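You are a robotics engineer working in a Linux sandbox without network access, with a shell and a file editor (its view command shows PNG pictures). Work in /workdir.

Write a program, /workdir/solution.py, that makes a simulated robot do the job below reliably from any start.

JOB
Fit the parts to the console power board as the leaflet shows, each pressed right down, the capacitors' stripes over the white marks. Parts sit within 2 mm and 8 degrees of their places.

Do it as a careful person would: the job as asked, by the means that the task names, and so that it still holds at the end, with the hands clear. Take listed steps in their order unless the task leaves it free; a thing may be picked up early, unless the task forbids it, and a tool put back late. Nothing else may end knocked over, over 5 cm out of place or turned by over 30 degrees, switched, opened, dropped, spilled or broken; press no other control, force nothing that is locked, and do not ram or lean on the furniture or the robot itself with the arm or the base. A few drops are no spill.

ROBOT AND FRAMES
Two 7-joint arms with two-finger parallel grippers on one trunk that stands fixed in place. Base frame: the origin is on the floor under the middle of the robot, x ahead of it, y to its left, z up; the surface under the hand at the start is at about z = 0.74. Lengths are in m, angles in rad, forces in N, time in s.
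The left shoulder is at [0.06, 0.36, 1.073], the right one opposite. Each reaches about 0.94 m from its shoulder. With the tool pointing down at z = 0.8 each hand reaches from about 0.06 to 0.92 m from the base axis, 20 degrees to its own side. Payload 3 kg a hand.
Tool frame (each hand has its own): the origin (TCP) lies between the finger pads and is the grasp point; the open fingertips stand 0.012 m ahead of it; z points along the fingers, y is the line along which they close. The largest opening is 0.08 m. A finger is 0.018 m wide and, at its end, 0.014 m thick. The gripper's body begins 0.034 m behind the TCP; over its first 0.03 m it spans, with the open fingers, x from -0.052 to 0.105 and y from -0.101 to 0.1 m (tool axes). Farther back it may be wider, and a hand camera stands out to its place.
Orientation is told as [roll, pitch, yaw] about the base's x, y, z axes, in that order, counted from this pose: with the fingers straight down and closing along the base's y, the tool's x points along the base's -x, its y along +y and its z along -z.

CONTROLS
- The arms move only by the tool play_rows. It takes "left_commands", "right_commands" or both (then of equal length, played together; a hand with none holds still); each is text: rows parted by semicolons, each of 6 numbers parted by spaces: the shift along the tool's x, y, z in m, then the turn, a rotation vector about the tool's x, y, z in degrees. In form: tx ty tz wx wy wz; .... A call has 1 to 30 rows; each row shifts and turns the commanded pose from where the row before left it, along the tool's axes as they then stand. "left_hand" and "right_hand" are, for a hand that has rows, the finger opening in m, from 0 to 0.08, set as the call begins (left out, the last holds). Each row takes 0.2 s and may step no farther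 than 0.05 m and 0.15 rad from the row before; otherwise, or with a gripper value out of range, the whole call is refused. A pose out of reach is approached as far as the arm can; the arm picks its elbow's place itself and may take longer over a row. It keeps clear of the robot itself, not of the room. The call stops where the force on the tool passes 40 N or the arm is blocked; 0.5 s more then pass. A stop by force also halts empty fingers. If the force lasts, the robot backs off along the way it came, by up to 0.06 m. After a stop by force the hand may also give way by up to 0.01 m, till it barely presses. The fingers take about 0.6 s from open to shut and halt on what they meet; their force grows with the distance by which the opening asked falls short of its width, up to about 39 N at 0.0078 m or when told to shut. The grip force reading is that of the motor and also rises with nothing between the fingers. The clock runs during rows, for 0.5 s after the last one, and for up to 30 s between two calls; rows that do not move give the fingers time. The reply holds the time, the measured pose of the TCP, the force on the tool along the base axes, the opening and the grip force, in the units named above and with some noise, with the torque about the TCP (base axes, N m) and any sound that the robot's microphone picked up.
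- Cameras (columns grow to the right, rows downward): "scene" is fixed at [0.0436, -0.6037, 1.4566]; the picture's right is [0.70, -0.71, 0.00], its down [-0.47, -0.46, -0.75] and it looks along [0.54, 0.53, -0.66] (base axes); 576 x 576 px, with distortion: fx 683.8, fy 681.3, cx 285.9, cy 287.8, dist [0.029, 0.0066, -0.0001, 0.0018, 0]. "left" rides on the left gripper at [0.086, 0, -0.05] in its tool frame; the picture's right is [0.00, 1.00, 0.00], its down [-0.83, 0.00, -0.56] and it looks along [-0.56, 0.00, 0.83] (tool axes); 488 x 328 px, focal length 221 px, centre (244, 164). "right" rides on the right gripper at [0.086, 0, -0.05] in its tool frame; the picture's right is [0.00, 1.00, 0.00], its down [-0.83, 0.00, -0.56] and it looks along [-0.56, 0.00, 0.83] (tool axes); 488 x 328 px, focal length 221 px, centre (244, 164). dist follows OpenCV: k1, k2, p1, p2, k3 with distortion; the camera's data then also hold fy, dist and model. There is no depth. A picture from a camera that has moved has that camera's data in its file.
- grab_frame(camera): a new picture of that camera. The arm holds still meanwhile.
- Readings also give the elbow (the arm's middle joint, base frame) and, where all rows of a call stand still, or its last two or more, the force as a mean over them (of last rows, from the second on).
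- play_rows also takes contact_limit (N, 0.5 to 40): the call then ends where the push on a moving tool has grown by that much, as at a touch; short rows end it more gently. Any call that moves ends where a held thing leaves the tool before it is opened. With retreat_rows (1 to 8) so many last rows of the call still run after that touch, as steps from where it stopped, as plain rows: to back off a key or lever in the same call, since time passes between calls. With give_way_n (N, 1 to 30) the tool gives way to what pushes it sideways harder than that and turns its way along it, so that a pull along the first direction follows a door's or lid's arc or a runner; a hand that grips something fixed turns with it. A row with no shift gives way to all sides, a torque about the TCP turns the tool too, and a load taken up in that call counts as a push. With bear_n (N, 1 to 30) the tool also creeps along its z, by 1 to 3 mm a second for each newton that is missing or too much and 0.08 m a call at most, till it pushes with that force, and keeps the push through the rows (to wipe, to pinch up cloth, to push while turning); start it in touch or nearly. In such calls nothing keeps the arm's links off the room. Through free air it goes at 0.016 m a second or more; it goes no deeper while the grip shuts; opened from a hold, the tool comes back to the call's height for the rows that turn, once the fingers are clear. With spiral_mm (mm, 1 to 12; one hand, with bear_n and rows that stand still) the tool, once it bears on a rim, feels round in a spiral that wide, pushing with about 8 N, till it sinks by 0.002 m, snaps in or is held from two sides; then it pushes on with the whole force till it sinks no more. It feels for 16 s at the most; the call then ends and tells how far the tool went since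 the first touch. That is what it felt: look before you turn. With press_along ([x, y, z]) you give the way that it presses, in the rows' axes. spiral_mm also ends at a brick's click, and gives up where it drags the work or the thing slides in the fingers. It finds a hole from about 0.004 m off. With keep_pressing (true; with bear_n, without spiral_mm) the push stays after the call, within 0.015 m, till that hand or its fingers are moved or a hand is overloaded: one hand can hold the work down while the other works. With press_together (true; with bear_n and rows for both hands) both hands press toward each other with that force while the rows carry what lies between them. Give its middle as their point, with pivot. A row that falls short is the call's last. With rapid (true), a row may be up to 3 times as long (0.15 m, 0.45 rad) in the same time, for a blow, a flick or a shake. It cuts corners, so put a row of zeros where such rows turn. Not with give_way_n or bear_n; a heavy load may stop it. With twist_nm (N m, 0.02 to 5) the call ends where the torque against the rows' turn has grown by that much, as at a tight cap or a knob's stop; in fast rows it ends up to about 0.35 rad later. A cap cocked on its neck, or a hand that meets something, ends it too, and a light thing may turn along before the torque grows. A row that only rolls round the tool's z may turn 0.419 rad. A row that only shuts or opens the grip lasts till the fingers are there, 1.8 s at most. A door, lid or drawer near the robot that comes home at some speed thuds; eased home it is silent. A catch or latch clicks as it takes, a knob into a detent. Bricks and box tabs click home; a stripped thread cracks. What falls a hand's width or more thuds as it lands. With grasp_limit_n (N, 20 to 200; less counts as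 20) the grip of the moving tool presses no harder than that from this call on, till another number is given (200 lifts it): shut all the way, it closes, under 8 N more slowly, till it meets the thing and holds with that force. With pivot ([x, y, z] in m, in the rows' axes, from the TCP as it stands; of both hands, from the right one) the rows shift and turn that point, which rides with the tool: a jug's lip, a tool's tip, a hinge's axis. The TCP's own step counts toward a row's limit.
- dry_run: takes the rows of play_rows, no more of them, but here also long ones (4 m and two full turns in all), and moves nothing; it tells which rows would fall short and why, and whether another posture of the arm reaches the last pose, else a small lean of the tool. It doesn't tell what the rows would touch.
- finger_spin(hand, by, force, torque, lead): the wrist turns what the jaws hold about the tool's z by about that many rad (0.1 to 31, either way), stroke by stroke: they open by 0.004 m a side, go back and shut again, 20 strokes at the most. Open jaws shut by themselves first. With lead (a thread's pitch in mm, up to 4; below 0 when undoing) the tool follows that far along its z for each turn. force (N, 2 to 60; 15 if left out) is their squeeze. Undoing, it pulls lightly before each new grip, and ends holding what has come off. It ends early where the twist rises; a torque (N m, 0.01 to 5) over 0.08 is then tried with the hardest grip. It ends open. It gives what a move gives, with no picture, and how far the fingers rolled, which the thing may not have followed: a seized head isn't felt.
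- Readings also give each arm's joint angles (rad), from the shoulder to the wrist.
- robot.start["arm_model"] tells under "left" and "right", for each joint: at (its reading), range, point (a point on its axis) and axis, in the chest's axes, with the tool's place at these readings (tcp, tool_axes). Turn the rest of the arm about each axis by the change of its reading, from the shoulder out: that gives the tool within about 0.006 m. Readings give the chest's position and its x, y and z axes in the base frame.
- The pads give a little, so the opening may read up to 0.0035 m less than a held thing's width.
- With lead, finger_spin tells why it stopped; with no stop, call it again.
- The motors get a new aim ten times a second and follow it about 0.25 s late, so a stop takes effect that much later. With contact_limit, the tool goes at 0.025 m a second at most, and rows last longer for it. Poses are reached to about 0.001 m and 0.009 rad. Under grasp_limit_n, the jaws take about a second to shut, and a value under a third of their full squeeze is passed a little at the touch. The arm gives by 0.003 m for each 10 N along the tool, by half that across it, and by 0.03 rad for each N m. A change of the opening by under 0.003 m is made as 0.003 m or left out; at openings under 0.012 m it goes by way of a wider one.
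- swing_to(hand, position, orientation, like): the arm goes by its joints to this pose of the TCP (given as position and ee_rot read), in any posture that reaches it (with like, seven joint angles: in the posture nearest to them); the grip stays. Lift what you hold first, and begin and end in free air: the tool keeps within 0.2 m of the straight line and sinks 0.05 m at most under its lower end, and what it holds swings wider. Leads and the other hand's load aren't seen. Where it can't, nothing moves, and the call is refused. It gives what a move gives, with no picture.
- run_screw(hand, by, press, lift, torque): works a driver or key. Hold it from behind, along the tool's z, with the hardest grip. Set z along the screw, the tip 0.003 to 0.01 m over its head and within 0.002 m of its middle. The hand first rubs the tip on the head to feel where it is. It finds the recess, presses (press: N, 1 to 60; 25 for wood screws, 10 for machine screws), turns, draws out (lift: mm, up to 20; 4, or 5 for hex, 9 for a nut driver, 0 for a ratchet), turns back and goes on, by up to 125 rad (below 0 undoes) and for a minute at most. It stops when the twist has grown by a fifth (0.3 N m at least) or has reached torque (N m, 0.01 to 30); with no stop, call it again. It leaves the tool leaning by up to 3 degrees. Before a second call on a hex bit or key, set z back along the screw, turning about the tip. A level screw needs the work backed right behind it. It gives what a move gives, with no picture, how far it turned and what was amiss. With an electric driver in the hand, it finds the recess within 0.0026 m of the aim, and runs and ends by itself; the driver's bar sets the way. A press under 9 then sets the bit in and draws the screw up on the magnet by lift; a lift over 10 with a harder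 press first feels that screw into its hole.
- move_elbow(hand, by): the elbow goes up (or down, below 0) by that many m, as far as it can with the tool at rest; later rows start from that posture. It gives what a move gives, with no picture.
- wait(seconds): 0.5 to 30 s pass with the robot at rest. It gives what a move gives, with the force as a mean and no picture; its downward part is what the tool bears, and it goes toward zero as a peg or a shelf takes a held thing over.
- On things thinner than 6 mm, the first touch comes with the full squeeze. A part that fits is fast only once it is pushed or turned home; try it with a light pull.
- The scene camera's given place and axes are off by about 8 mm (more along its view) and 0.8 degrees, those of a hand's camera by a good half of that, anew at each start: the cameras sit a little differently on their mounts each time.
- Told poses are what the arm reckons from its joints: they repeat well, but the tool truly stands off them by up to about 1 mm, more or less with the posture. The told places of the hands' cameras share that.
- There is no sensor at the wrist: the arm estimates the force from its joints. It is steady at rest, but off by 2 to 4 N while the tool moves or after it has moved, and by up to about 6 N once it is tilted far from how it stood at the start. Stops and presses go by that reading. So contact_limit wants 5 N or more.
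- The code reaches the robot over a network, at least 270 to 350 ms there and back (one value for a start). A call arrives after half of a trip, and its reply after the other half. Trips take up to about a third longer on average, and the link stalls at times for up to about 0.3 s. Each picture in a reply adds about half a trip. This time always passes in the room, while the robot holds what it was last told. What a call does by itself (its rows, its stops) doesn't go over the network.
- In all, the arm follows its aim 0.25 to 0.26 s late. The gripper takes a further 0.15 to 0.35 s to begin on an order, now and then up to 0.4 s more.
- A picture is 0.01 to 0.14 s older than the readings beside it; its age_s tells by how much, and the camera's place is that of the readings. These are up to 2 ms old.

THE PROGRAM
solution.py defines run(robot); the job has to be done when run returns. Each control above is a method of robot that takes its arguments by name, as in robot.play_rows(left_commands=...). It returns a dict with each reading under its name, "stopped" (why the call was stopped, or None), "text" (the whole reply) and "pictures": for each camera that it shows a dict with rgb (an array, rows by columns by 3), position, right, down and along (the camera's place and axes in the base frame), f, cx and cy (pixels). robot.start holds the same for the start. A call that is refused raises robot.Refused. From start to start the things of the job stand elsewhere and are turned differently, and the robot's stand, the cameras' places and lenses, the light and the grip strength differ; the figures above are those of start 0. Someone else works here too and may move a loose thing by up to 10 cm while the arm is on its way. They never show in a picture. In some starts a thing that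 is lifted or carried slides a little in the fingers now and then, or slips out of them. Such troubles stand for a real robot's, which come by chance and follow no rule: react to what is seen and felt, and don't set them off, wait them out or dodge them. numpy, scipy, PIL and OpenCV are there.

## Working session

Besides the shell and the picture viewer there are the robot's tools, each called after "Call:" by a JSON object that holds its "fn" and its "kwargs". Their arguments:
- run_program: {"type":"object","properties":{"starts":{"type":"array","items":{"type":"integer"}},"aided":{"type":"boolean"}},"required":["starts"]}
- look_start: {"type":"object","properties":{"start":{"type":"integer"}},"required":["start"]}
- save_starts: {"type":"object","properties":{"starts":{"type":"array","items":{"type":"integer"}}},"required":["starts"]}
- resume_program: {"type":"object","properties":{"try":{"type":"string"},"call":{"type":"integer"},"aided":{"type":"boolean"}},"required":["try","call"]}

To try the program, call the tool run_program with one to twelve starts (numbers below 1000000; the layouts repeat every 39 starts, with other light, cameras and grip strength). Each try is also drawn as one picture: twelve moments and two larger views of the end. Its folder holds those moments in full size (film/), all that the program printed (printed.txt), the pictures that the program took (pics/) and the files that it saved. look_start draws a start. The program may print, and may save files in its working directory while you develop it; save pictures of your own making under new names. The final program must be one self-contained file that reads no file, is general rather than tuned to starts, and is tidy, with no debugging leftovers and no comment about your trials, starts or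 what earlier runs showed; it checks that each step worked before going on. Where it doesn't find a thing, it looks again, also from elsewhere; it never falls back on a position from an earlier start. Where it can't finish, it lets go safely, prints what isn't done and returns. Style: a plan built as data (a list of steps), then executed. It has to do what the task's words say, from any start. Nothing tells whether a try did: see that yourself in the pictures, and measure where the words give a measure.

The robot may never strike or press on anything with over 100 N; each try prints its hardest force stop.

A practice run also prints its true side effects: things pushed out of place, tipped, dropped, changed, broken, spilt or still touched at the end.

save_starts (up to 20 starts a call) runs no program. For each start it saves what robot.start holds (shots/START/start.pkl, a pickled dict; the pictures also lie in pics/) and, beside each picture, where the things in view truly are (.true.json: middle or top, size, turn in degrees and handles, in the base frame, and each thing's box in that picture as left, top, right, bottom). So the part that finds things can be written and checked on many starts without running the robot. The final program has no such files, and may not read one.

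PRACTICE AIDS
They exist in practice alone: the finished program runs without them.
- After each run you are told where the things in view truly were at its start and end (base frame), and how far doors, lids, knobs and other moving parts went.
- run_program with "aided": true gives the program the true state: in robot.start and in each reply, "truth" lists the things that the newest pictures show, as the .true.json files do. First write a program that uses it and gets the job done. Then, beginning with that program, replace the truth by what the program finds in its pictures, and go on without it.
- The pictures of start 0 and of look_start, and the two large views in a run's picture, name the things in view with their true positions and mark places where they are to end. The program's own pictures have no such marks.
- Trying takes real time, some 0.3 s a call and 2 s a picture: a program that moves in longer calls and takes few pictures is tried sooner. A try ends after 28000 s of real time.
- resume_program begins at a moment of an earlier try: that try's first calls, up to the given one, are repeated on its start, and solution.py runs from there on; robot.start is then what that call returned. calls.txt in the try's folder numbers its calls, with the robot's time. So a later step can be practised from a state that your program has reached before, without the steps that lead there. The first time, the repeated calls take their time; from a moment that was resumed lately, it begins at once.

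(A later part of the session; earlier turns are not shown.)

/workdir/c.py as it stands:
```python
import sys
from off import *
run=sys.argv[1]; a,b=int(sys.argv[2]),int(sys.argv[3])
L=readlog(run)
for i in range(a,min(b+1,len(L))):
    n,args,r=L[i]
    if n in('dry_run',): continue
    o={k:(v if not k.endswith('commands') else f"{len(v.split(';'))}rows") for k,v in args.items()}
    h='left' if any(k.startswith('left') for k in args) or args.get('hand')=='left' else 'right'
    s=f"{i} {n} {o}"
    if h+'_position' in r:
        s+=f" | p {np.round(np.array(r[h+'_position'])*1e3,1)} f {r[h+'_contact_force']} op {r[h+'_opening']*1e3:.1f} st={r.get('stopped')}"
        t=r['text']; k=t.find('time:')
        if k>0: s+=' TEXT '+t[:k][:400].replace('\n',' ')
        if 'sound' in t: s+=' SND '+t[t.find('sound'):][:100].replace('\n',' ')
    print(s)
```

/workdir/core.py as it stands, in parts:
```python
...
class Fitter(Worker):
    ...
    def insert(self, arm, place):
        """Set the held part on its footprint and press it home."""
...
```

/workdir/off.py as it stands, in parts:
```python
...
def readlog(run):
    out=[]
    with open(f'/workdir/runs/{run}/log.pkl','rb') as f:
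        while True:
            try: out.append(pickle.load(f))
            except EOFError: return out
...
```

View /workdir/runs/023_start33/film.png

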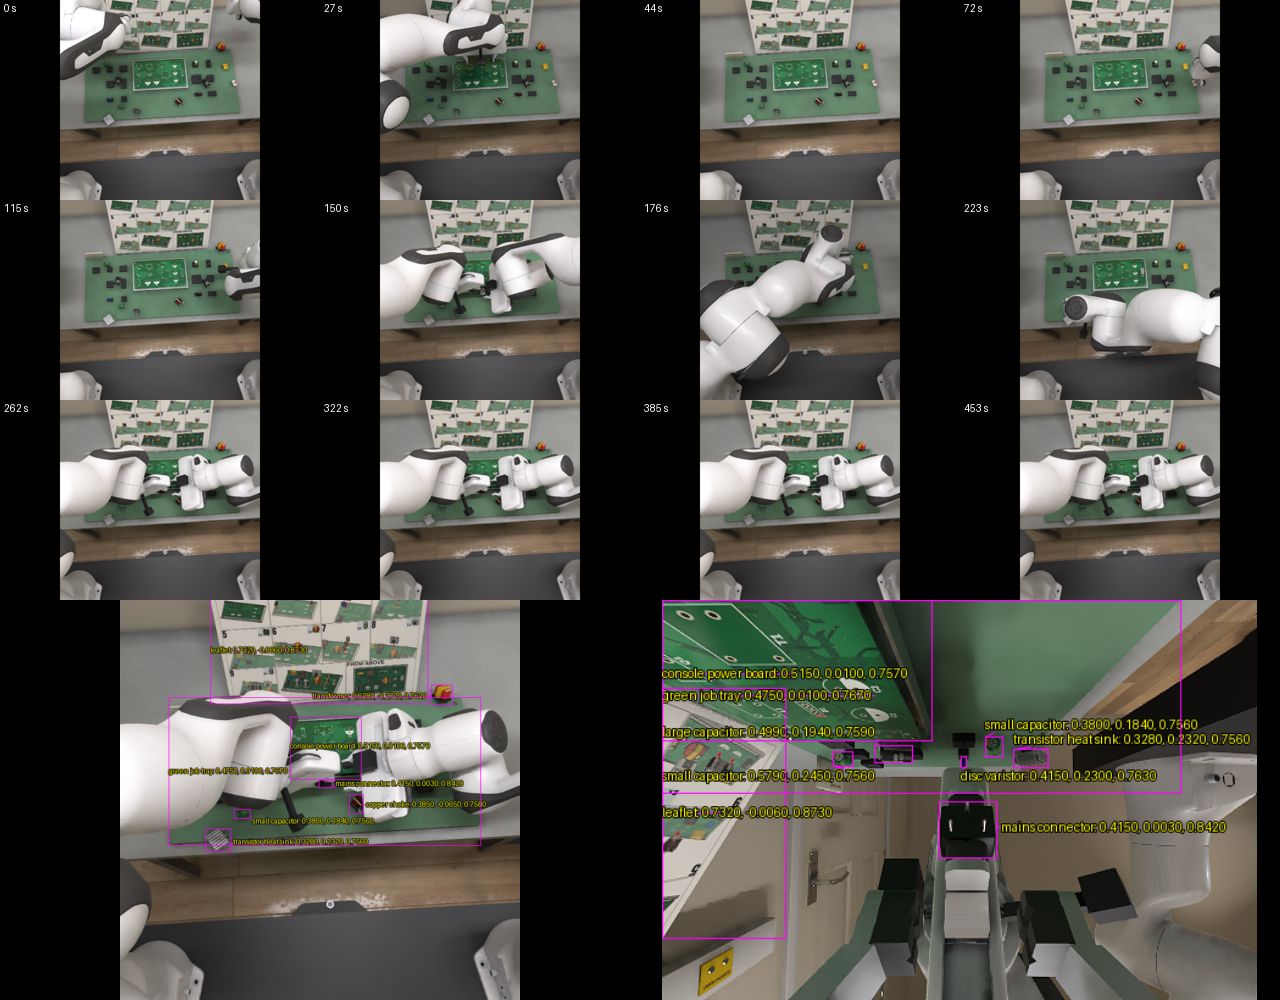

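```bash
cd /workdir && grep -v "mark\|settle" runs/023_start33/trace.txt | sed -n 38,75p | cut -c1-200; python3 c.py 023_start33 140 180 | cut -c1-260; cat src/65_arms.py
```

```text
[115 183s cpu39]   pressed [-0.35 -0.08 -0.3 ] [ 0.1 -0.6  1.4]
[118 187s cpu39]   board moved [-0.04 -0.31 -0.  ] 7
[118 187s cpu39] FITTED J2
[127 204s cpu44]     spin 664 259 179 had 0 now 405
[127 204s cpu44]     ends 664 335 had 0 now 329
[127 204s cpu44]   review mains connector [355.03 116.79 757.76] [1.   0.02 0.  ] 217 0.43 False 405
[127 204s cpu45] fetch J1 2.4 right (array([ 6.8 , -0.  , -1.37]), array([-0.98,  0.  ,  0.21]), np.float64(0.59), np.float64(0.038))
[130 212s cpu45]   hover [-0.2   0.41 -0.01] 0.6 333 0.64
[132 216s cpu45]   close in [-0.02  0.45 -0.64]
[135 220s cpu45]   grip 23.2 of 24.0
[136 221s cpu45]   draw out [0.  0.2 0.1] -0.2 4.9
[137 223s cpu45] meet [  0. -60. 100.]
[145 234s cpu46]     spin 234 158 180 had 405 now 156
[145 234s cpu46]     ends 234 158 had 329 now 155
[145 234s cpu46]   measure [-0.03  0.61  0.04] [ 0.03 -0.13 -0.39] 117 0.47
[145 234s cpu46] hand over [ 0.   0.  14.5] [-1.  0.  0.] 1.0
[150 241s cpu46]   close in [-0.02 -0.25  0.56]
[152 244s cpu46]   grip 17.3 of 18.0
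[155 248s cpu46]   dry: (row 6: joint 5, 6 at its end (1 is at the shoulder); short by 0.027 m and 0.105 rad; another posture of the arm reaches the last pose)
[156 248s cpu46]   dry: (row 6: joint 5, 6, 7 at its end (1 is at the shoulder); short by 0.011 m and 0.035 rad; another posture of the arm reaches the last pose)
[157 248s cpu46]   dry: (row 8: joint 5, 6 at its end (1 is at the shoulder); short by 0.025 m and 0.105 rad; another posture of the arm reaches the last pose)
[158 248s cpu46]   dry: (row 8: joint 5, 6 at its end (1 is at the shoulder); short by 0.011 m and 0.035 rad; another posture of the arm reaches the last pose)
[159 248s cpu46]   dry: (row 7: joint 5, 6 at its end (1 is at the shoulder); short by 0.014 m and 0.07 rad; another posture of the arm reaches the last pose)
[160 248s cpu46]   dry: (row 5: joint 5, 6 at its end (1 is at the shoulder); short by 0.016 m and 0.07 rad; another posture of the arm reaches the last pose)
[161 248s cpu46]   dry: (row 7: joint 5, 6 at its end (1 is at the shoulder); short by 0.027 m and 0.122 rad; another posture of the arm reaches the last pose)
[162 248s cpu46]   dry: (row 7: joint 6, 7 at its end (1 is at the shoulder); short by 0.011 m and 0.087 rad; another posture of the arm reaches the last pose)
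[163 248s cpu46]   dry: (row 7: joint 6, 7 at its end (1 is at the shoulder); short by 0.011 m and 0.087 rad; another posture of the arm reaches the last pose)
[164 248s cpu46]   dry: (row 9: joint 6, 7 at its end (1 is at the shoulder); short by 0.008 m and 0.087 rad; another posture of the arm reaches the last pose)
[165 248s cpu46]   dry: (row 5: joint 6, 7 at its end (1 is at the shoulder); short by 0.008 m and 0.087 rad; another posture of the arm reaches the last pose)
[166 248s cpu46]   dry: (row 9: joint 6, 7 at its end (1 is at the shoulder); short by 0.007 m and 0.07 rad; another posture of the arm reaches the last pose)
[166 248s cpu46] TROUBLE no clear way for the right hand
[166 248s cpu46] inspect [  0. -60. 120.] 4
[167 248s cpu46]   dry: (row 6: joint 5, 6 at its end (1 is at the shoulder); short by 0.027 m and 0.105 rad; another posture of the arm reaches the last pose)
[168 248s cpu46]   dry: (row 6: joint 5, 6, 7 at its end (1 is at the shoulder); short by 0.011 m and 0.035 rad; another posture of the arm reaches the last pose)
[169 248s cpu46]   dry: (row 8: joint 5, 6 at its end (1 is at the shoulder); short by 0.025 m and 0.105 rad; another posture of the arm reaches the last pose)
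[170 248s cpu46]   dry: (row 8: joint 5, 6 at its end (1 is at the shoulder); short by 0.011 m and 0.035 rad; another posture of the arm reaches the last pose)
[171 248s cpu46]   dry: (row 7: joint 5, 6 at its end (1 is at the shoulder); short by 0.014 m and 0.07 rad; another posture of the arm reaches the last pose)
[172 248s cpu46]   dry: (row 5: joint 5, 6 at its end (1 is at the shoulder); short by 0.016 m and 0.07 rad; another posture of the arm reaches the last pose)
141 play_rows {'left_commands': '13rows', 'left_hand': 0.026} | p [416.4  79.2 850.8] f [0.5, 0.8, 0.6] op 26.2 st=None
142 grab_frame {'camera': 'left'}
144 play_rows {'left_commands': '3rows', 'left_hand': 0.026} | p [416.5  44.  880. ] f [1.2, 1.1, -0.5] op 26.2 st=None
145 grab_frame {'camera': 'left'}
147 play_rows {'left_commands': '2rows', 'left_hand': 0.026} | p [417.3  44.  880. ] f [0.6, 1.1, -1.1] op 26.2 st=None
148 play_rows {'left_commands': '4rows'} | p [417.1  27.5 867.1] f [0.2, 0.9, -0.5] op 26.2 st=None
149 play_rows {'left_commands': '1rows'} | p [415.5  28.3 863.6] f [0.6, 0.7, -0.7] op 26.2 st=None
150 play_rows {'left_commands': '5rows', 'contact_limit': 7.0} | p [415.8   9.  848.7] f [0.3, 1.3, -1.0] op 26.2 st=None
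151 play_rows {'left_commands': '1rows'} | p [415.7   9.3 848.6] f [0.2, 1.4, -0.8] op 26.2 st=None
152 play_rows {'left_commands': '5rows', 'left_hand': 0.0} | p [415.7   9.3 848.5] f [0.3, 2.1, -0.7] op 17.3 st=None
153 play_rows {'right_commands': '5rows', 'right_hand': 0.0312} | p [414.5  -6.3 843.9] f [1.8, 0.0, -0.6] op 31.2 st=None
154 play_rows {'right_commands': '6rows'} | p [414.3 -41.3 872.7] f [1.9, -0.3, -0.1] op 31.2 st=None

# --------------------------------------------------------------------------------------- arms

OPEN = 0.08
CAMERA_PLACE = np.array([0.086, 0.0, -0.05])
CAMERA_AXIS = np.array([-0.5625, 0.0, 0.8268])


class Trouble(Exception):
    """A step did not go as planned."""


class Chain:
    """The joints of one arm, to tell beforehand what it can reach."""

    def __init__(self, model, chest):
        self.zero = np.array(model["at"])
        self.low, self.high = np.transpose(model["range"])
        self.low[3] = 0.5
        self.points = apply(chest, model["point"])
        self.axes = np.array(model["axis"]) @ chest[:3, :3].T
        self.axes /= np.linalg.norm(self.axes, axis=1, keepdims=True)
        self.home = chest @ pose(model["tcp"], frame(model["tool_axes"][2], model["tool_axes"][0]))

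    def forward(self, joints):
        """The tool's pose and its Jacobian."""
        R, shift = np.eye(3), np.zeros(3)
        axes, points = np.empty((2, 7, 3))
        for i, angle in enumerate(joints - self.zero):
            axes[i], points[i] = R @ self.axes[i], R @ self.points[i] + shift
            R = R @ cv2.Rodrigues(self.axes[i] * angle)[0]
            shift = points[i] - R @ self.points[i]
        T = pose(shift, R) @ self.home
        return T, np.vstack([np.cross(axes, T[:3, 3] - points).T, axes.T])

    def follow(self, joints, path):
        """The joint angles at the end of a path of poses, or None if the arm cannot follow it."""
        for goal in path:
            for _ in range(8):
                T, J = self.forward(joints)
                error = np.r_[goal[:3, 3] - T[:3, 3], cv2.Rodrigues(goal[:3, :3] @ T[:3, :3].T)[0].ravel()]
                if np.linalg.norm(error) < 4e-3:
                    break
                ease = np.clip(np.minimum(joints - self.low, self.high - joints) / 0.4, 0.15, 1)
                pull = -0.15 * joints * (np.arange(7) == 2)
                step = pull + ease * (J.T @ np.linalg.solve((J * ease) @ J.T + 2e-4 * np.eye(6), error - J @ pull))
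                joints = np.clip(joints + step / max(1, np.abs(step).max() / 0.5), self.low + 0.06, self.high - 0.06)
            else:
                return None
        return joints

    def strain(self, joints):
        """From 0 in an easy posture to about 1 at the end of a joint's range."""
        room = np.minimum(joints - self.low, self.high - joints) / np.r_[np.full(6, 0.5), 0.25]
        return np.sum(np.clip(1 - room, 0, 1) ** 2) + max(0.0, abs(joints[2]) - 0.8)


def yaw_and_lean(T):
    """A tool's orientation as a turn about the vertical (degrees) and a lean (rotation vector)."""
    axis = np.cross(-Z, T[:3, 2])
    lean = axis * np.arctan2(np.linalg.norm(axis), -T[2, 2]) / max(np.linalg.norm(axis), 1e-9)
    level = cv2.Rodrigues(-lean)[0] @ T[:3, :3] @ FINGERS_DOWN
    return np.degrees(np.arctan2(level[1, 0], level[0, 0])), lean


def nearest_turn(angle, near):
    return near + (angle - near + 180) % 360 - 180


def yaw_change(start, goal):
    return nearest_turn(yaw_and_lean(goal)[0] - yaw_and_lean(start)[0], 0)


def straight(start, goal, stride=0.035, twist=7.0):
    """Poses along the straight way to a goal, the start left out."""
    count = int(max(1, np.ceil(distance(start, goal) / stride), np.ceil(angle_between(start, goal) / twist)))
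    return [between(start, goal, (i + 1) / count) for i in range(count)]


def sweep(start, goal, yaw, stride=0.035, twist=7.0):
    """Poses along the straight way to a goal on which the tool turns by that many degrees about the vertical."""
    (first, lean), (_, last_lean) = yaw_and_lean(start), yaw_and_lean(goal)
    turning = np.hypot(yaw, np.degrees(np.linalg.norm(last_lean - lean)))
    count = int(max(1, np.ceil(distance(start, goal) / stride), np.ceil(turning / twist)))
    return [pose(start[:3, 3] + share * (goal[:3, 3] - start[:3, 3]),
                 cv2.Rodrigues(lean + share * (last_lean - lean))[0] @ pointing(first + share * yaw))
            for share in np.arange(1, count + 1) / count]


class Arm:
    """One arm: its newest readings, its aim, its camera's calibration and what it holds."""

    def __init__(self, hand, start):
        self.hand = hand
        self.side = SIDE[hand]
        self.chain = Chain(start["arm_model"][hand], pose(start["chest position"], np.transpose(start["chest axes"])))
        self.park = pose((0.50, 0.45 * self.side, 1.01), pointing())
        self.offset = np.zeros(3)   # of the tool from where the readings put it
        self.card = None
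        self.load = None            # the part that it holds, posed in the tool frame
        self.span = OPEN            # the opening at which the fingers met that part
        self.misses = 0             # moves that went wrong since it took that part
        self.mishaps = []           # poses at which a move went wrong
        self.read(start)
        self.aim = self.tool
        picture = start["pictures"][hand]
        self.eye = inverse(self.tool) @ pose(picture["position"], frame(picture["along"], picture["right"]))
        self.rest = self.chain.follow(self.joints, straight(self.tool, self.park))

    def read(self, reply):
        rotation = Rotation.from_euler("xyz", reply[f"{self.hand}_ee_rot"]).as_matrix() @ FINGERS_DOWN
        self.tool = pose(reply[f"{self.hand}_position"] + self.offset, rotation)
        self.joints = np.array(reply[f"{self.hand}_joint angles"])
        self.opening = reply[f"{self.hand}_opening"]
        self.force = np.array(reply[f"{self.hand}_contact_force"])

    def solids(self):
        """The hand with its load, in the tool frame."""
        hand = HAND_BODY + finger_solids(self.opening)
        return hand + part_solids(self.load.name).at(self.load.pose) if self.load else hand

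    def bearing(self, T):
        x, y, _ = T[:3, 3] - self.chain.points[0]
        return np.degrees(np.arctan2(y, x))

    def ways_round(self, joints, start, goal):
        """The turns about the vertical by which the tool can get to a goal, easiest first: (strain, degrees, joints)."""
        short, ways = yaw_change(start, goal), []
        for yaw in (short, short - np.copysign(360, short)):
            wrist = joints[6] + self.side * np.radians(yaw - self.bearing(goal) + self.bearing(start))
            if self.chain.low[6] - 0.8 < wrist < self.chain.high[6] + 0.8:
                end = self.chain.follow(joints, sweep(start, goal, yaw, 0.12, 25))
                ways += [] if end is None else [(self.chain.strain(end), yaw, end)]
        return sorted(ways, key=lambda way: way[0] + 0.0005 * abs(way[1]))

    def strain_at(self, goal):
        """How awkward a pose is for this arm; infinite if it is out of reach or too far on the other's side."""
        across = -self.side * apply(goal, -0.1 * Z)[1]
        if across > 0.22:
            return np.inf
        joints = self.rest.copy()
        joints[0] -= self.side * np.radians(self.bearing(goal) - self.bearing(self.park))
        ways = self.ways_round(joints, self.chain.forward(joints)[0], goal)
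        return ways[0][0] + 2 * max(0.0, across) if ways else np.inf

    def bad_luck(self, goal):
        """How often something went wrong at about this pose."""
        return sum(distance(T, goal) < 0.075 and angle_between(T, goal) < 11 for T in self.mishaps)

    def rows(self, path):
        """A path from the present aim in the robot's notation."""
        steps = (to_vector(inverse(last) @ goal) for last, goal in zip([self.aim, *path], path))
        text = "; ".join(" ".join(f"{value:.6f}" for value in (*step[:3], *np.degrees(step[3:]))) for step in steps)
        return {f"{self.hand}_commands": text}


class Rig:
    """The robot: moves along lists of poses, works the fingers and takes pictures."""

    def __init__(self, robot):
        self.robot = robot
        self.arms = {hand: Arm(hand, robot.start) for hand in HANDS}
        self.missing = None         # the name of a part that went missing, and where it was last known to be

    def other(self, arm):
        return self.arms[OTHER[arm.hand]]

    def take(self, reply):
        for arm in self.arms.values():
            arm.read(reply)
            if distance(arm.tool, arm.aim) > 6 * MM or angle_between(arm.tool, arm.aim) > 2.5:
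                arm.aim = arm.tool
        for arm in self.arms.values():
            if arm.load and arm.opening < 0.5 * arm.span:
                self.missing = arm.load.name, arm.tool[:3, 3]
                arm.load, arm.aim = None, arm.tool
                raise Trouble(f"the part slipped out of the {arm.hand} hand")
        return reply

    def play(self, arm, path, opening=None, **options):
        """Send the tool through the poses, one row each, and return the last reply."""
        if opening is not None:
            options[f"{arm.hand}_hand"] = float(np.clip(opening, 0, OPEN))
        for first in range(0, len(path), 30):
            rows, arm.aim = arm.rows(path[first:first + 30]), path[first:first + 30][-1]
            try:
                reply = self.take(self.robot.play_rows(**rows, **options))
            except self.robot.Refused as refusal:
                arm.aim = arm.tool
                raise Trouble(f"the robot refused a move: {refusal}") from refusal
            if reply["stopped"] or "bear_n" in options or arm.aim is arm.tool:
                arm.aim = arm.tool
                break
        return reply

    def can_follow(self, arm, path):
        text = self.robot.dry_run(**arm.rows(path[::-int(np.ceil(len(path) / 30))][::-1]))["text"]
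        if text != "every row is in reach": trace("  dry:", text[text.find("("):][:150])  # DBG
        return "would" not in text

    def unwind(self, arm):
        """Bring an arm that stands at its parking place back into its easy posture."""
        if np.abs(arm.joints - arm.rest).max() > 0.35:
            with suppress(self.robot.Refused):
                self.take(self.robot.swing_to(hand=arm.hand, position=list(arm.park[:3, 3]), orientation=[0, 0, 0],
                                              like=list(arm.rest)))
                arm.aim = arm.tool

    def move(self, arm, path, opening=None, **options):
        """Follow a path through free air and make sure that the tool got to its end."""
        reply = self.play(arm, [*path, path[-1]], opening, **options)
        if reply["stopped"]:
            raise Trouble(f"the {arm.hand} arm was stopped: {reply['stopped']}")
        if distance(arm.tool, path[-1]) > 6 * MM or angle_between(arm.tool, path[-1]) > 2.5:
            raise Trouble(f"the {arm.hand} arm fell short of its goal")

    def slide(self, arm, goal, stride=0.01, **options):
        self.move(arm, straight(arm.aim, goal, stride), **options)

    def settle(self, arm, goal):
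        """Take out what friction in the joints has left between the tool and a pose close by."""
        for _ in range(2):
            if distance(arm.tool, goal) > 0.6 * MM or angle_between(arm.tool, goal) > 0.5:
                before = to_vector(inverse(goal) @ arm.tool)  # DBG
                arm.aim = arm.tool
                self.play(arm, [goal])
                trace("    settle", before * [1e3, 1e3, 1e3, 57, 57, 57], to_vector(inverse(goal) @ arm.tool) * [1e3, 1e3, 1e3, 57, 57, 57])  # DBG

    def grip(self, arm, opening):
        """Set the fingers and wait until they are there."""
        self.play(arm, [arm.aim] * 5, opening)

    def look(self, arm, even_out=True):
        picture = self.robot.grab_frame(camera=arm.hand)["pictures"][arm.hand]
        view = View(arm.hand, picture["rgb"], np.array([picture["f"], picture["cx"], picture["cy"]]),
                    arm.tool @ arm.eye, arm.tool, arm.opening)
        view.hidden = finger_nearness(view, view.tool, view.opening)
        if arm.card is not None:
            view.colours = balanced(view.rgb, arm.card, even_out)
        return view


def viewpoint(target, away, rotation):
    """The tool pose, so turned, at which its camera looks straight at a point from that far away."""
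    return pose(target - rotation @ (CAMERA_PLACE + away * CAMERA_AXIS), rotation)
```

```bash
cd /workdir && export OMP_NUM_THREADS=1 OPENBLAS_NUM_THREADS=1 && cat c.py st.py; cat > /tmp/j.py <<'E'
import sys, numpy as np
sys.path.insert(0,'/workdir')
from off import *
import pickle
L = readlog('023_start33')
print(type(L), len(L))
print(L[130] if not isinstance(L[130], dict) else {k:(v if k!='reply' else None) for k,v in L[130].items()})
E
python3 /tmp/j.py | cut -c1-1500; cat harness.py
```

```text
import sys
from off import *
run=sys.argv[1]; a,b=int(sys.argv[2]),int(sys.argv[3])
L=readlog(run)
for i in range(a,min(b+1,len(L))):
    n,args,r=L[i]
    if n in('dry_run',): continue
    o={k:(v if not k.endswith('commands') else f"{len(v.split(';'))}rows") for k,v in args.items()}
    h='left' if any(k.startswith('left') for k in args) or args.get('hand')=='left' else 'right'
    s=f"{i} {n} {o}"
    if h+'_position' in r:
        s+=f" | p {np.round(np.array(r[h+'_position'])*1e3,1)} f {r[h+'_contact_force']} op {r[h+'_opening']*1e3:.1f} st={r.get('stopped')}"
        t=r['text']; k=t.find('time:')
        if k>0: s+=' TEXT '+t[:k][:400].replace('\n',' ')
        if 'sound' in t: s+=' SND '+t[t.find('sound'):][:100].replace('\n',' ')
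    print(s)
# st.py: a Fitter in the state of a logged review (no robot; dry runs by the chain)
from off import *
class Fake:
    class Refused(Exception): pass
    def __init__(s,st): s.start=st
    def dry_run(s,**k): return {'text':'every row is in reach'}
def state(run,call,place):
    L=readlog(run); F=Fitter(Fake(unpack(L[0][2])))
    last=[r for n,a,r in L[:call+1] if 'left_position' in r][-1]
    for a in F.arms: a.read(last); a.aim=a.tool
    tag,c,V,th=[k for k in kept(run,['review']) if k[1]==call][0]
    B=F.bench=th['bench']; part=min(B.loose,key=lambda p:np.linalg.norm(p.middle-th['before'].middle))
    part=B.review(V,part)
    return F,Planner(B,F.arms,place,2.5),part
<class 'list'> 539
('grab_frame', {'camera': 'right'}, {'stopped': None, 'text': 'taken', 'taken': '', 'truth': [{'name': 'mains connector', 'centre': [0.352, 0.118, 0.757], 'size': [0.018, 0.024, 0.023], 'yaw': 131.0, 'tilt': 90, 'foot_top_z': [0.748, 0.766]}, {'name': 'disc varistor', 'centre': [0.415, 0.23, 0.763], 'size': [0.018, 0.006, 0.027], 'yaw': -90.0, 'tilt': 0, 'foot_top_z': [0.75, 0.777]}, {'name': 'film capacitor', 'centre': [0.535, -0.278, 0.753], 'size': [0.026, 0.011, 0.026], 'yaw': 3.0, 'tilt': 90, 'foot_top_z': [0.748, 0.759]}, {'name': 'copper choke', 'centre': [0.385, -0.065, 0.758], 'size': [0.026, 0.02, 0.032], 'yaw': 131.0, 'tilt': 90, 'foot_top_z': [0.748, 0.768]}, {'name': 'bridge rectifier', 'centre': [0.415, -0.15, 0.763], 'size': [0.022, 0.006, 0.026], 'yaw': 90.0, 'tilt': 0, 'foot_top_z': [0.75, 0.776]}, {'name': 'large capacitor', 'centre': [0.499, 0.194, 0.759], 'size': [0.022, 0.022, 0.043], 'yaw': -105.0, 'tilt': 90, 'foot_top_z': [0.744, 0.774]}, {'name': 'large capacitor', 'centre': [0.465, -0.186, 0.76], 'size': [0.022, 0.022, 0.043], 'yaw': -95.0, 'tilt':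 93, 'foot_top_z': [0.747, 0.773]}, {'name': 'transistor heat sink', 'centre': [0.328, 0.232, 0.756], 'size': [0.036, 0.016, 0.039], 'yaw': -145.0, 'tilt': 90, 'foot_top_z': [0.748, 0.764]}, {'name': 'transformer', 'centre': [0.628, -0.272, 0.762], 'size': [0.034, 0.03, 0.035], 'yaw': 36.0, 'tilt': 36, 'foot_top_z': [0.734, 0.789]}, {'name': 'small capacitor', 'centre': [0.579, 0.245, 0.756], 'size': [0.016


# ---- development harness
import pickle as _pickle, time as _time, traceback as _traceback
np.set_printoptions(precision=2, suppress=True, linewidth=200)
_state = {"calls": 0, "t": 0.0, "rgb": {}, "cards": {}}


def trace(*words):
    with open("trace.txt", "a") as f:
        print(f"[{_state['calls']} {_state['t']:.0f}s cpu{_time.process_time():.0f}]", *words, file=f)


def keep(tag, views, **things):
    import zlib
    slim = []
    for v in views:
        d = dict(vars(v))
        d["call"] = _state["rgb"][zlib.crc32(v.rgb[::7, ::7].tobytes())]
        d["rgb"] = None
        d["even"] = float(np.std(v.colours[..., 1] / (v.rgb[..., 1] + 1e-3), where=v.rgb[..., 1] > 20)) > 1e-4
        d["card"] = _state["cards"][v.hand]
        d["colours"] = None
        d["hidden"] = v.hidden.astype(np.float16)
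        slim.append(d)
    for k, t in things.items():
        if isinstance(t, Part):
            things[k] = dict(vars(t))
        if isinstance(t, Bench):
            things[k] = {**vars(t), "loose": [dict(vars(p)) for p in t.loose]}
    with open("keep.pkl", "ab") as f:
        _pickle.dump(zlib.compress(_pickle.dumps((tag, _state["calls"], slim, things))), f)


class _Proxy:
    def __init__(self, robot):
        self._robot, self.Refused, self._log = robot, robot.Refused, open("log.pkl", "wb")
        self.start = self._keep("start", {}, robot.start)

    def _keep(self, name, args, reply):
        slim = dict(reply)
        slim["pictures"] = {c: {**p, "rgb": cv2.imencode(".png", p["rgb"])[1]} for c, p in (reply.get("pictures") or {}).items()}
        if name == "grab_frame":
            import zlib
            _state["rgb"][zlib.crc32(reply["pictures"][args["camera"]]["rgb"][::7, ::7].tobytes())] = _state["calls"]
        _pickle.dump((name, args, slim), self._log)
        self._log.flush()
        _state["t"] = reply.get("time", _state["t"])
        if reply.get("stopped") or "heard" in reply.get("text", ""):
            trace("   reply:", str(reply.get("stopped"))[:110], [l for l in reply["text"].split("\n") if "heard" in l or "went" in l])
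        return {k: v for k, v in reply.items() if k != "truth"}

    def __getattr__(self, name):
        def call(**args):
            _state["calls"] += 1
            if _state["calls"] > 1050:
                raise RuntimeError("call budget")
            try:
                return self._keep(name, args, getattr(self._robot, name)(**args))
            except self.Refused as e:
                _pickle.dump((name, args, {"refused": str(e)}), self._log)
                raise
        return call


_run = run


def run(robot):
    cv2.setNumThreads(1)
    try:
        _run(_Proxy(robot))
    except Exception:
        trace(_traceback.format_exc())
        print(_traceback.format_exc()[-100:])
    trace("end")
```

```bash
cd /workdir && export OMP_NUM_THREADS=1 OPENBLAS_NUM_THREADS=1 && cat > /tmp/j.py <<'E'
import sys, numpy as np
sys.path.insert(0,'/workdir')
from off import *
L = readlog('023_start33')
m=L[0][2]['arm_model']['right']; print(np.round(m['range'],2))
for i in range(116,168):
    n,a,r=L[i]
    if 'right_joint angles' in r and any('right' in str(k)+str(v) for k,v in a.items()): print(i,n,np.round(r['right_position'],3), np.round(np.degrees(r['right_ee_rot'])), r['right_joint angles'], r['right_elbow'])
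    elif n=='dry_run': print(i,len(list(a.values())[0].split(';')),r['text'][:400])
E
python3 /tmp/j.py | cut -c1-500
```

```text
[[-2.86  2.86]
 [-1.73  1.73]
 [-2.86  2.86]
 [ 0.1   3.04]
 [-2.86  2.86]
 [-0.58  3.12]
 [-3.65  2.08]]
119 17 every row is in reach
122 18 every row is in reach
123 play_rows [0.36 0.12 0.82] [ 0. -0. 35.] [0.642, 0.506, 0.353, 2.133, -0.326, 0.55, 0.618] [0.2198, -0.205, 1.312]
125 13 every row is in reach
126 play_rows [0.36 0.11 0.82] [  0.   0. -49.] [0.925, 0.449, 0.07, 2.189, -0.061, 0.501, 1.902] [0.1831, -0.1879, 1.3219]
128 5 every row is in reach
129 play_rows [0.34 0.12 0.81] [ -1. -12. -21.] [1.094, 0.478, -0.023, 2.171, -0.421, 0.515, 1.808] [0.1621, -0.167, 1.3159]
131 play_rows [0.34 0.12 0.79] [ -1. -12. -20.] [1.096, 0.527, -0.035, 2.159, -0.436, 0.475, 1.813] [0.1681, -0.1571, 1.3051]
132 play_rows [0.35 0.12 0.77] [ -1. -12. -21.] [1.098, 0.586, -0.051, 2.138, -0.45, 0.435, 1.826] [0.1752, -0.1452, 1.2901]
133 play_rows [0.34 0.12 0.76] [ -1. -12. -20.] [1.098, 0.59, -0.049, 2.136, -0.452, 0.442, 1.819] [0.1752, -0.1452, 1.2901]
134 play_rows [0.35 0.12 0.77] [ -1. -12. -21.] [1.098, 0.586, -0.051, 2.138, -0.45, 0.433, 1.826] [0.1751, -0.1449, 1.291]
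135 play_rows [0.35 0.12 0.77] [ -1. -12. -20.] [1.098, 0.586, -0.051, 2.138, -0.45, 0.433, 1.826] [0.1749, -0.1449, 1.29]
136 play_rows [0.35 0.12 0.77] [ -1. -12. -20.] [1.096, 0.574, -0.047, 2.143, -0.447, 0.442, 1.82] [0.174, -0.1471, 1.2929]
137 play_rows [0.34 0.12 0.82] [ -1. -12. -20.] [1.077, 0.442, -0.019, 2.178, -0.407, 0.538, 1.772] [0.161, -0.1761, 1.3231]
138 18 every row is in reach
139 play_rows [ 0.41 -0.01  0.84] [  0. -51.  89.] [-0.421, 0.846, 0.731, 2.426, -1.346, -0.375, -0.126] [0.336, -0.4229, 1.236]
140 12 every row is in reach
143 2 every row is in reach
146 1 every row is in reach
153 play_rows [ 0.41 -0.01  0.84] [  0. -51.  90.] [-0.44, 0.862, 0.747, 2.416, -1.391, -0.354, -0.098] [0.3369, -0.4281, 1.2332]
154 play_rows [ 0.41 -0.04  0.87] [  0. -51.  90.] [-0.541, 0.778, 0.778, 2.384, -1.785, -0.386, 0.298] [0.316, -0.446, 1.257]
155 15 right hand would fall short: row 6, 7, 8, 9, 10, 11, 12, 13, 14, 15 (row 6: joint 5, 6 at its end (1 is at the shoulder); short by 0.027 m and 0.105 rad; another posture of the arm reaches the last pose)
156 18 right hand would fall short: row 6, 7, 8, 9, 10, 11, 12, 13, 14, 15, 17, 18 (row 6: joint 5, 6, 7 at its end (1 is at the shoulder); short by 0.011 m and 0.035 rad; another posture of the arm reaches the last pose)
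157 18 right hand would fall short: row 8, 9, 10, 11, 12, 13, 14, 15, 16, 17, 18 (row 8: joint 5, 6 at its end (1 is at the shoulder); short by 0.025 m and 0.105 rad; another posture of the arm reaches the last pose)
158 21 right hand would fall short: row 8, 9, 10, 11, 12, 13, 14, 15, 16, 17, 20, 21 (row 8: joint 5, 6 at its end (1 is at the shoulder); short by 0.011 m and 0.035 rad; another posture of the arm reaches the last pose)
159 18 right hand would fall short: row 7, 8, 9, 10, 11, 12, 13, 14, 15, 16, 17, 18 (row 7: joint 5, 6 at its end (1 is at the shoulder); short by 0.014 m and 0.07 rad; another posture of the arm reaches the last pose)
160 19 right hand would fall short: row 5, 6, 7, 8, 9, 10, 11, 12, 13, 14, 15 (row 5: joint 5, 6 at its end (1 is at the shoulder); short by 0.016 m and 0.07 rad; another posture of the arm reaches the last pose)
161 22 right hand would fall short: row 7, 8, 9, 10, 11, 12, 13, 14, 15, 16, 17, 18 (row 7: joint 5, 6 at its end (1 is at the shoulder); short by 0.027 m and 0.122 rad; another posture of the arm reaches the last pose)
162 24 right hand would fall short: row 7, 8, 9, 10, 11, 12, 13, 14, 15, 19, 21, 22, 23, 24 (row 7: joint 6, 7 at its end (1 is at the shoulder); short by 0.011 m and 0.087 rad; another posture of the arm reaches the last pose)
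163 28 right hand would fall short: row 7, 8, 9, 10, 11, 12, 13, 14, 15, 18, 19, 20, 21, 22, 23, 24 (row 7: joint 6, 7 at its end (1 is at the shoulder); short by 0.011 m and 0.087 rad; another posture of the arm reaches the last pose)
164 27 right hand would fall short: row 9, 10, 11, 12, 13, 14, 15, 16, 17, 18, 22, 24, 25, 26, 27 (row 9: joint 6, 7 at its end (1 is at the shoulder); short by 0.008 m and 0.087 rad; another posture of the arm reaches the last pose)
165 16 right hand would fall short: row 5, 6, 7, 8, 9, 10, 11, 12, 13, 14, 15, 16 (row 5: joint 6, 7 at its end (1 is at the shoulder); short by 0.008 m and 0.087 rad; another posture of the arm reaches the last pose)
166 27 right hand would fall short: row 9, 10, 11, 12, 13, 14, 15, 16, 17, 18, 22, 24, 25, 26, 27 (row 9: joint 6, 7 at its end (1 is at the shoulder); short by 0.007 m and 0.07 rad; another posture of the arm reaches the last pose)
167 15 right hand would fall short: row 6, 7, 8, 9, 10, 11, 12, 13, 14, 15 (row 6: joint 5, 6 at its end (1 is at the shoulder); short by 0.027 m and 0.105 rad; another posture of the arm reaches the last pose)
```

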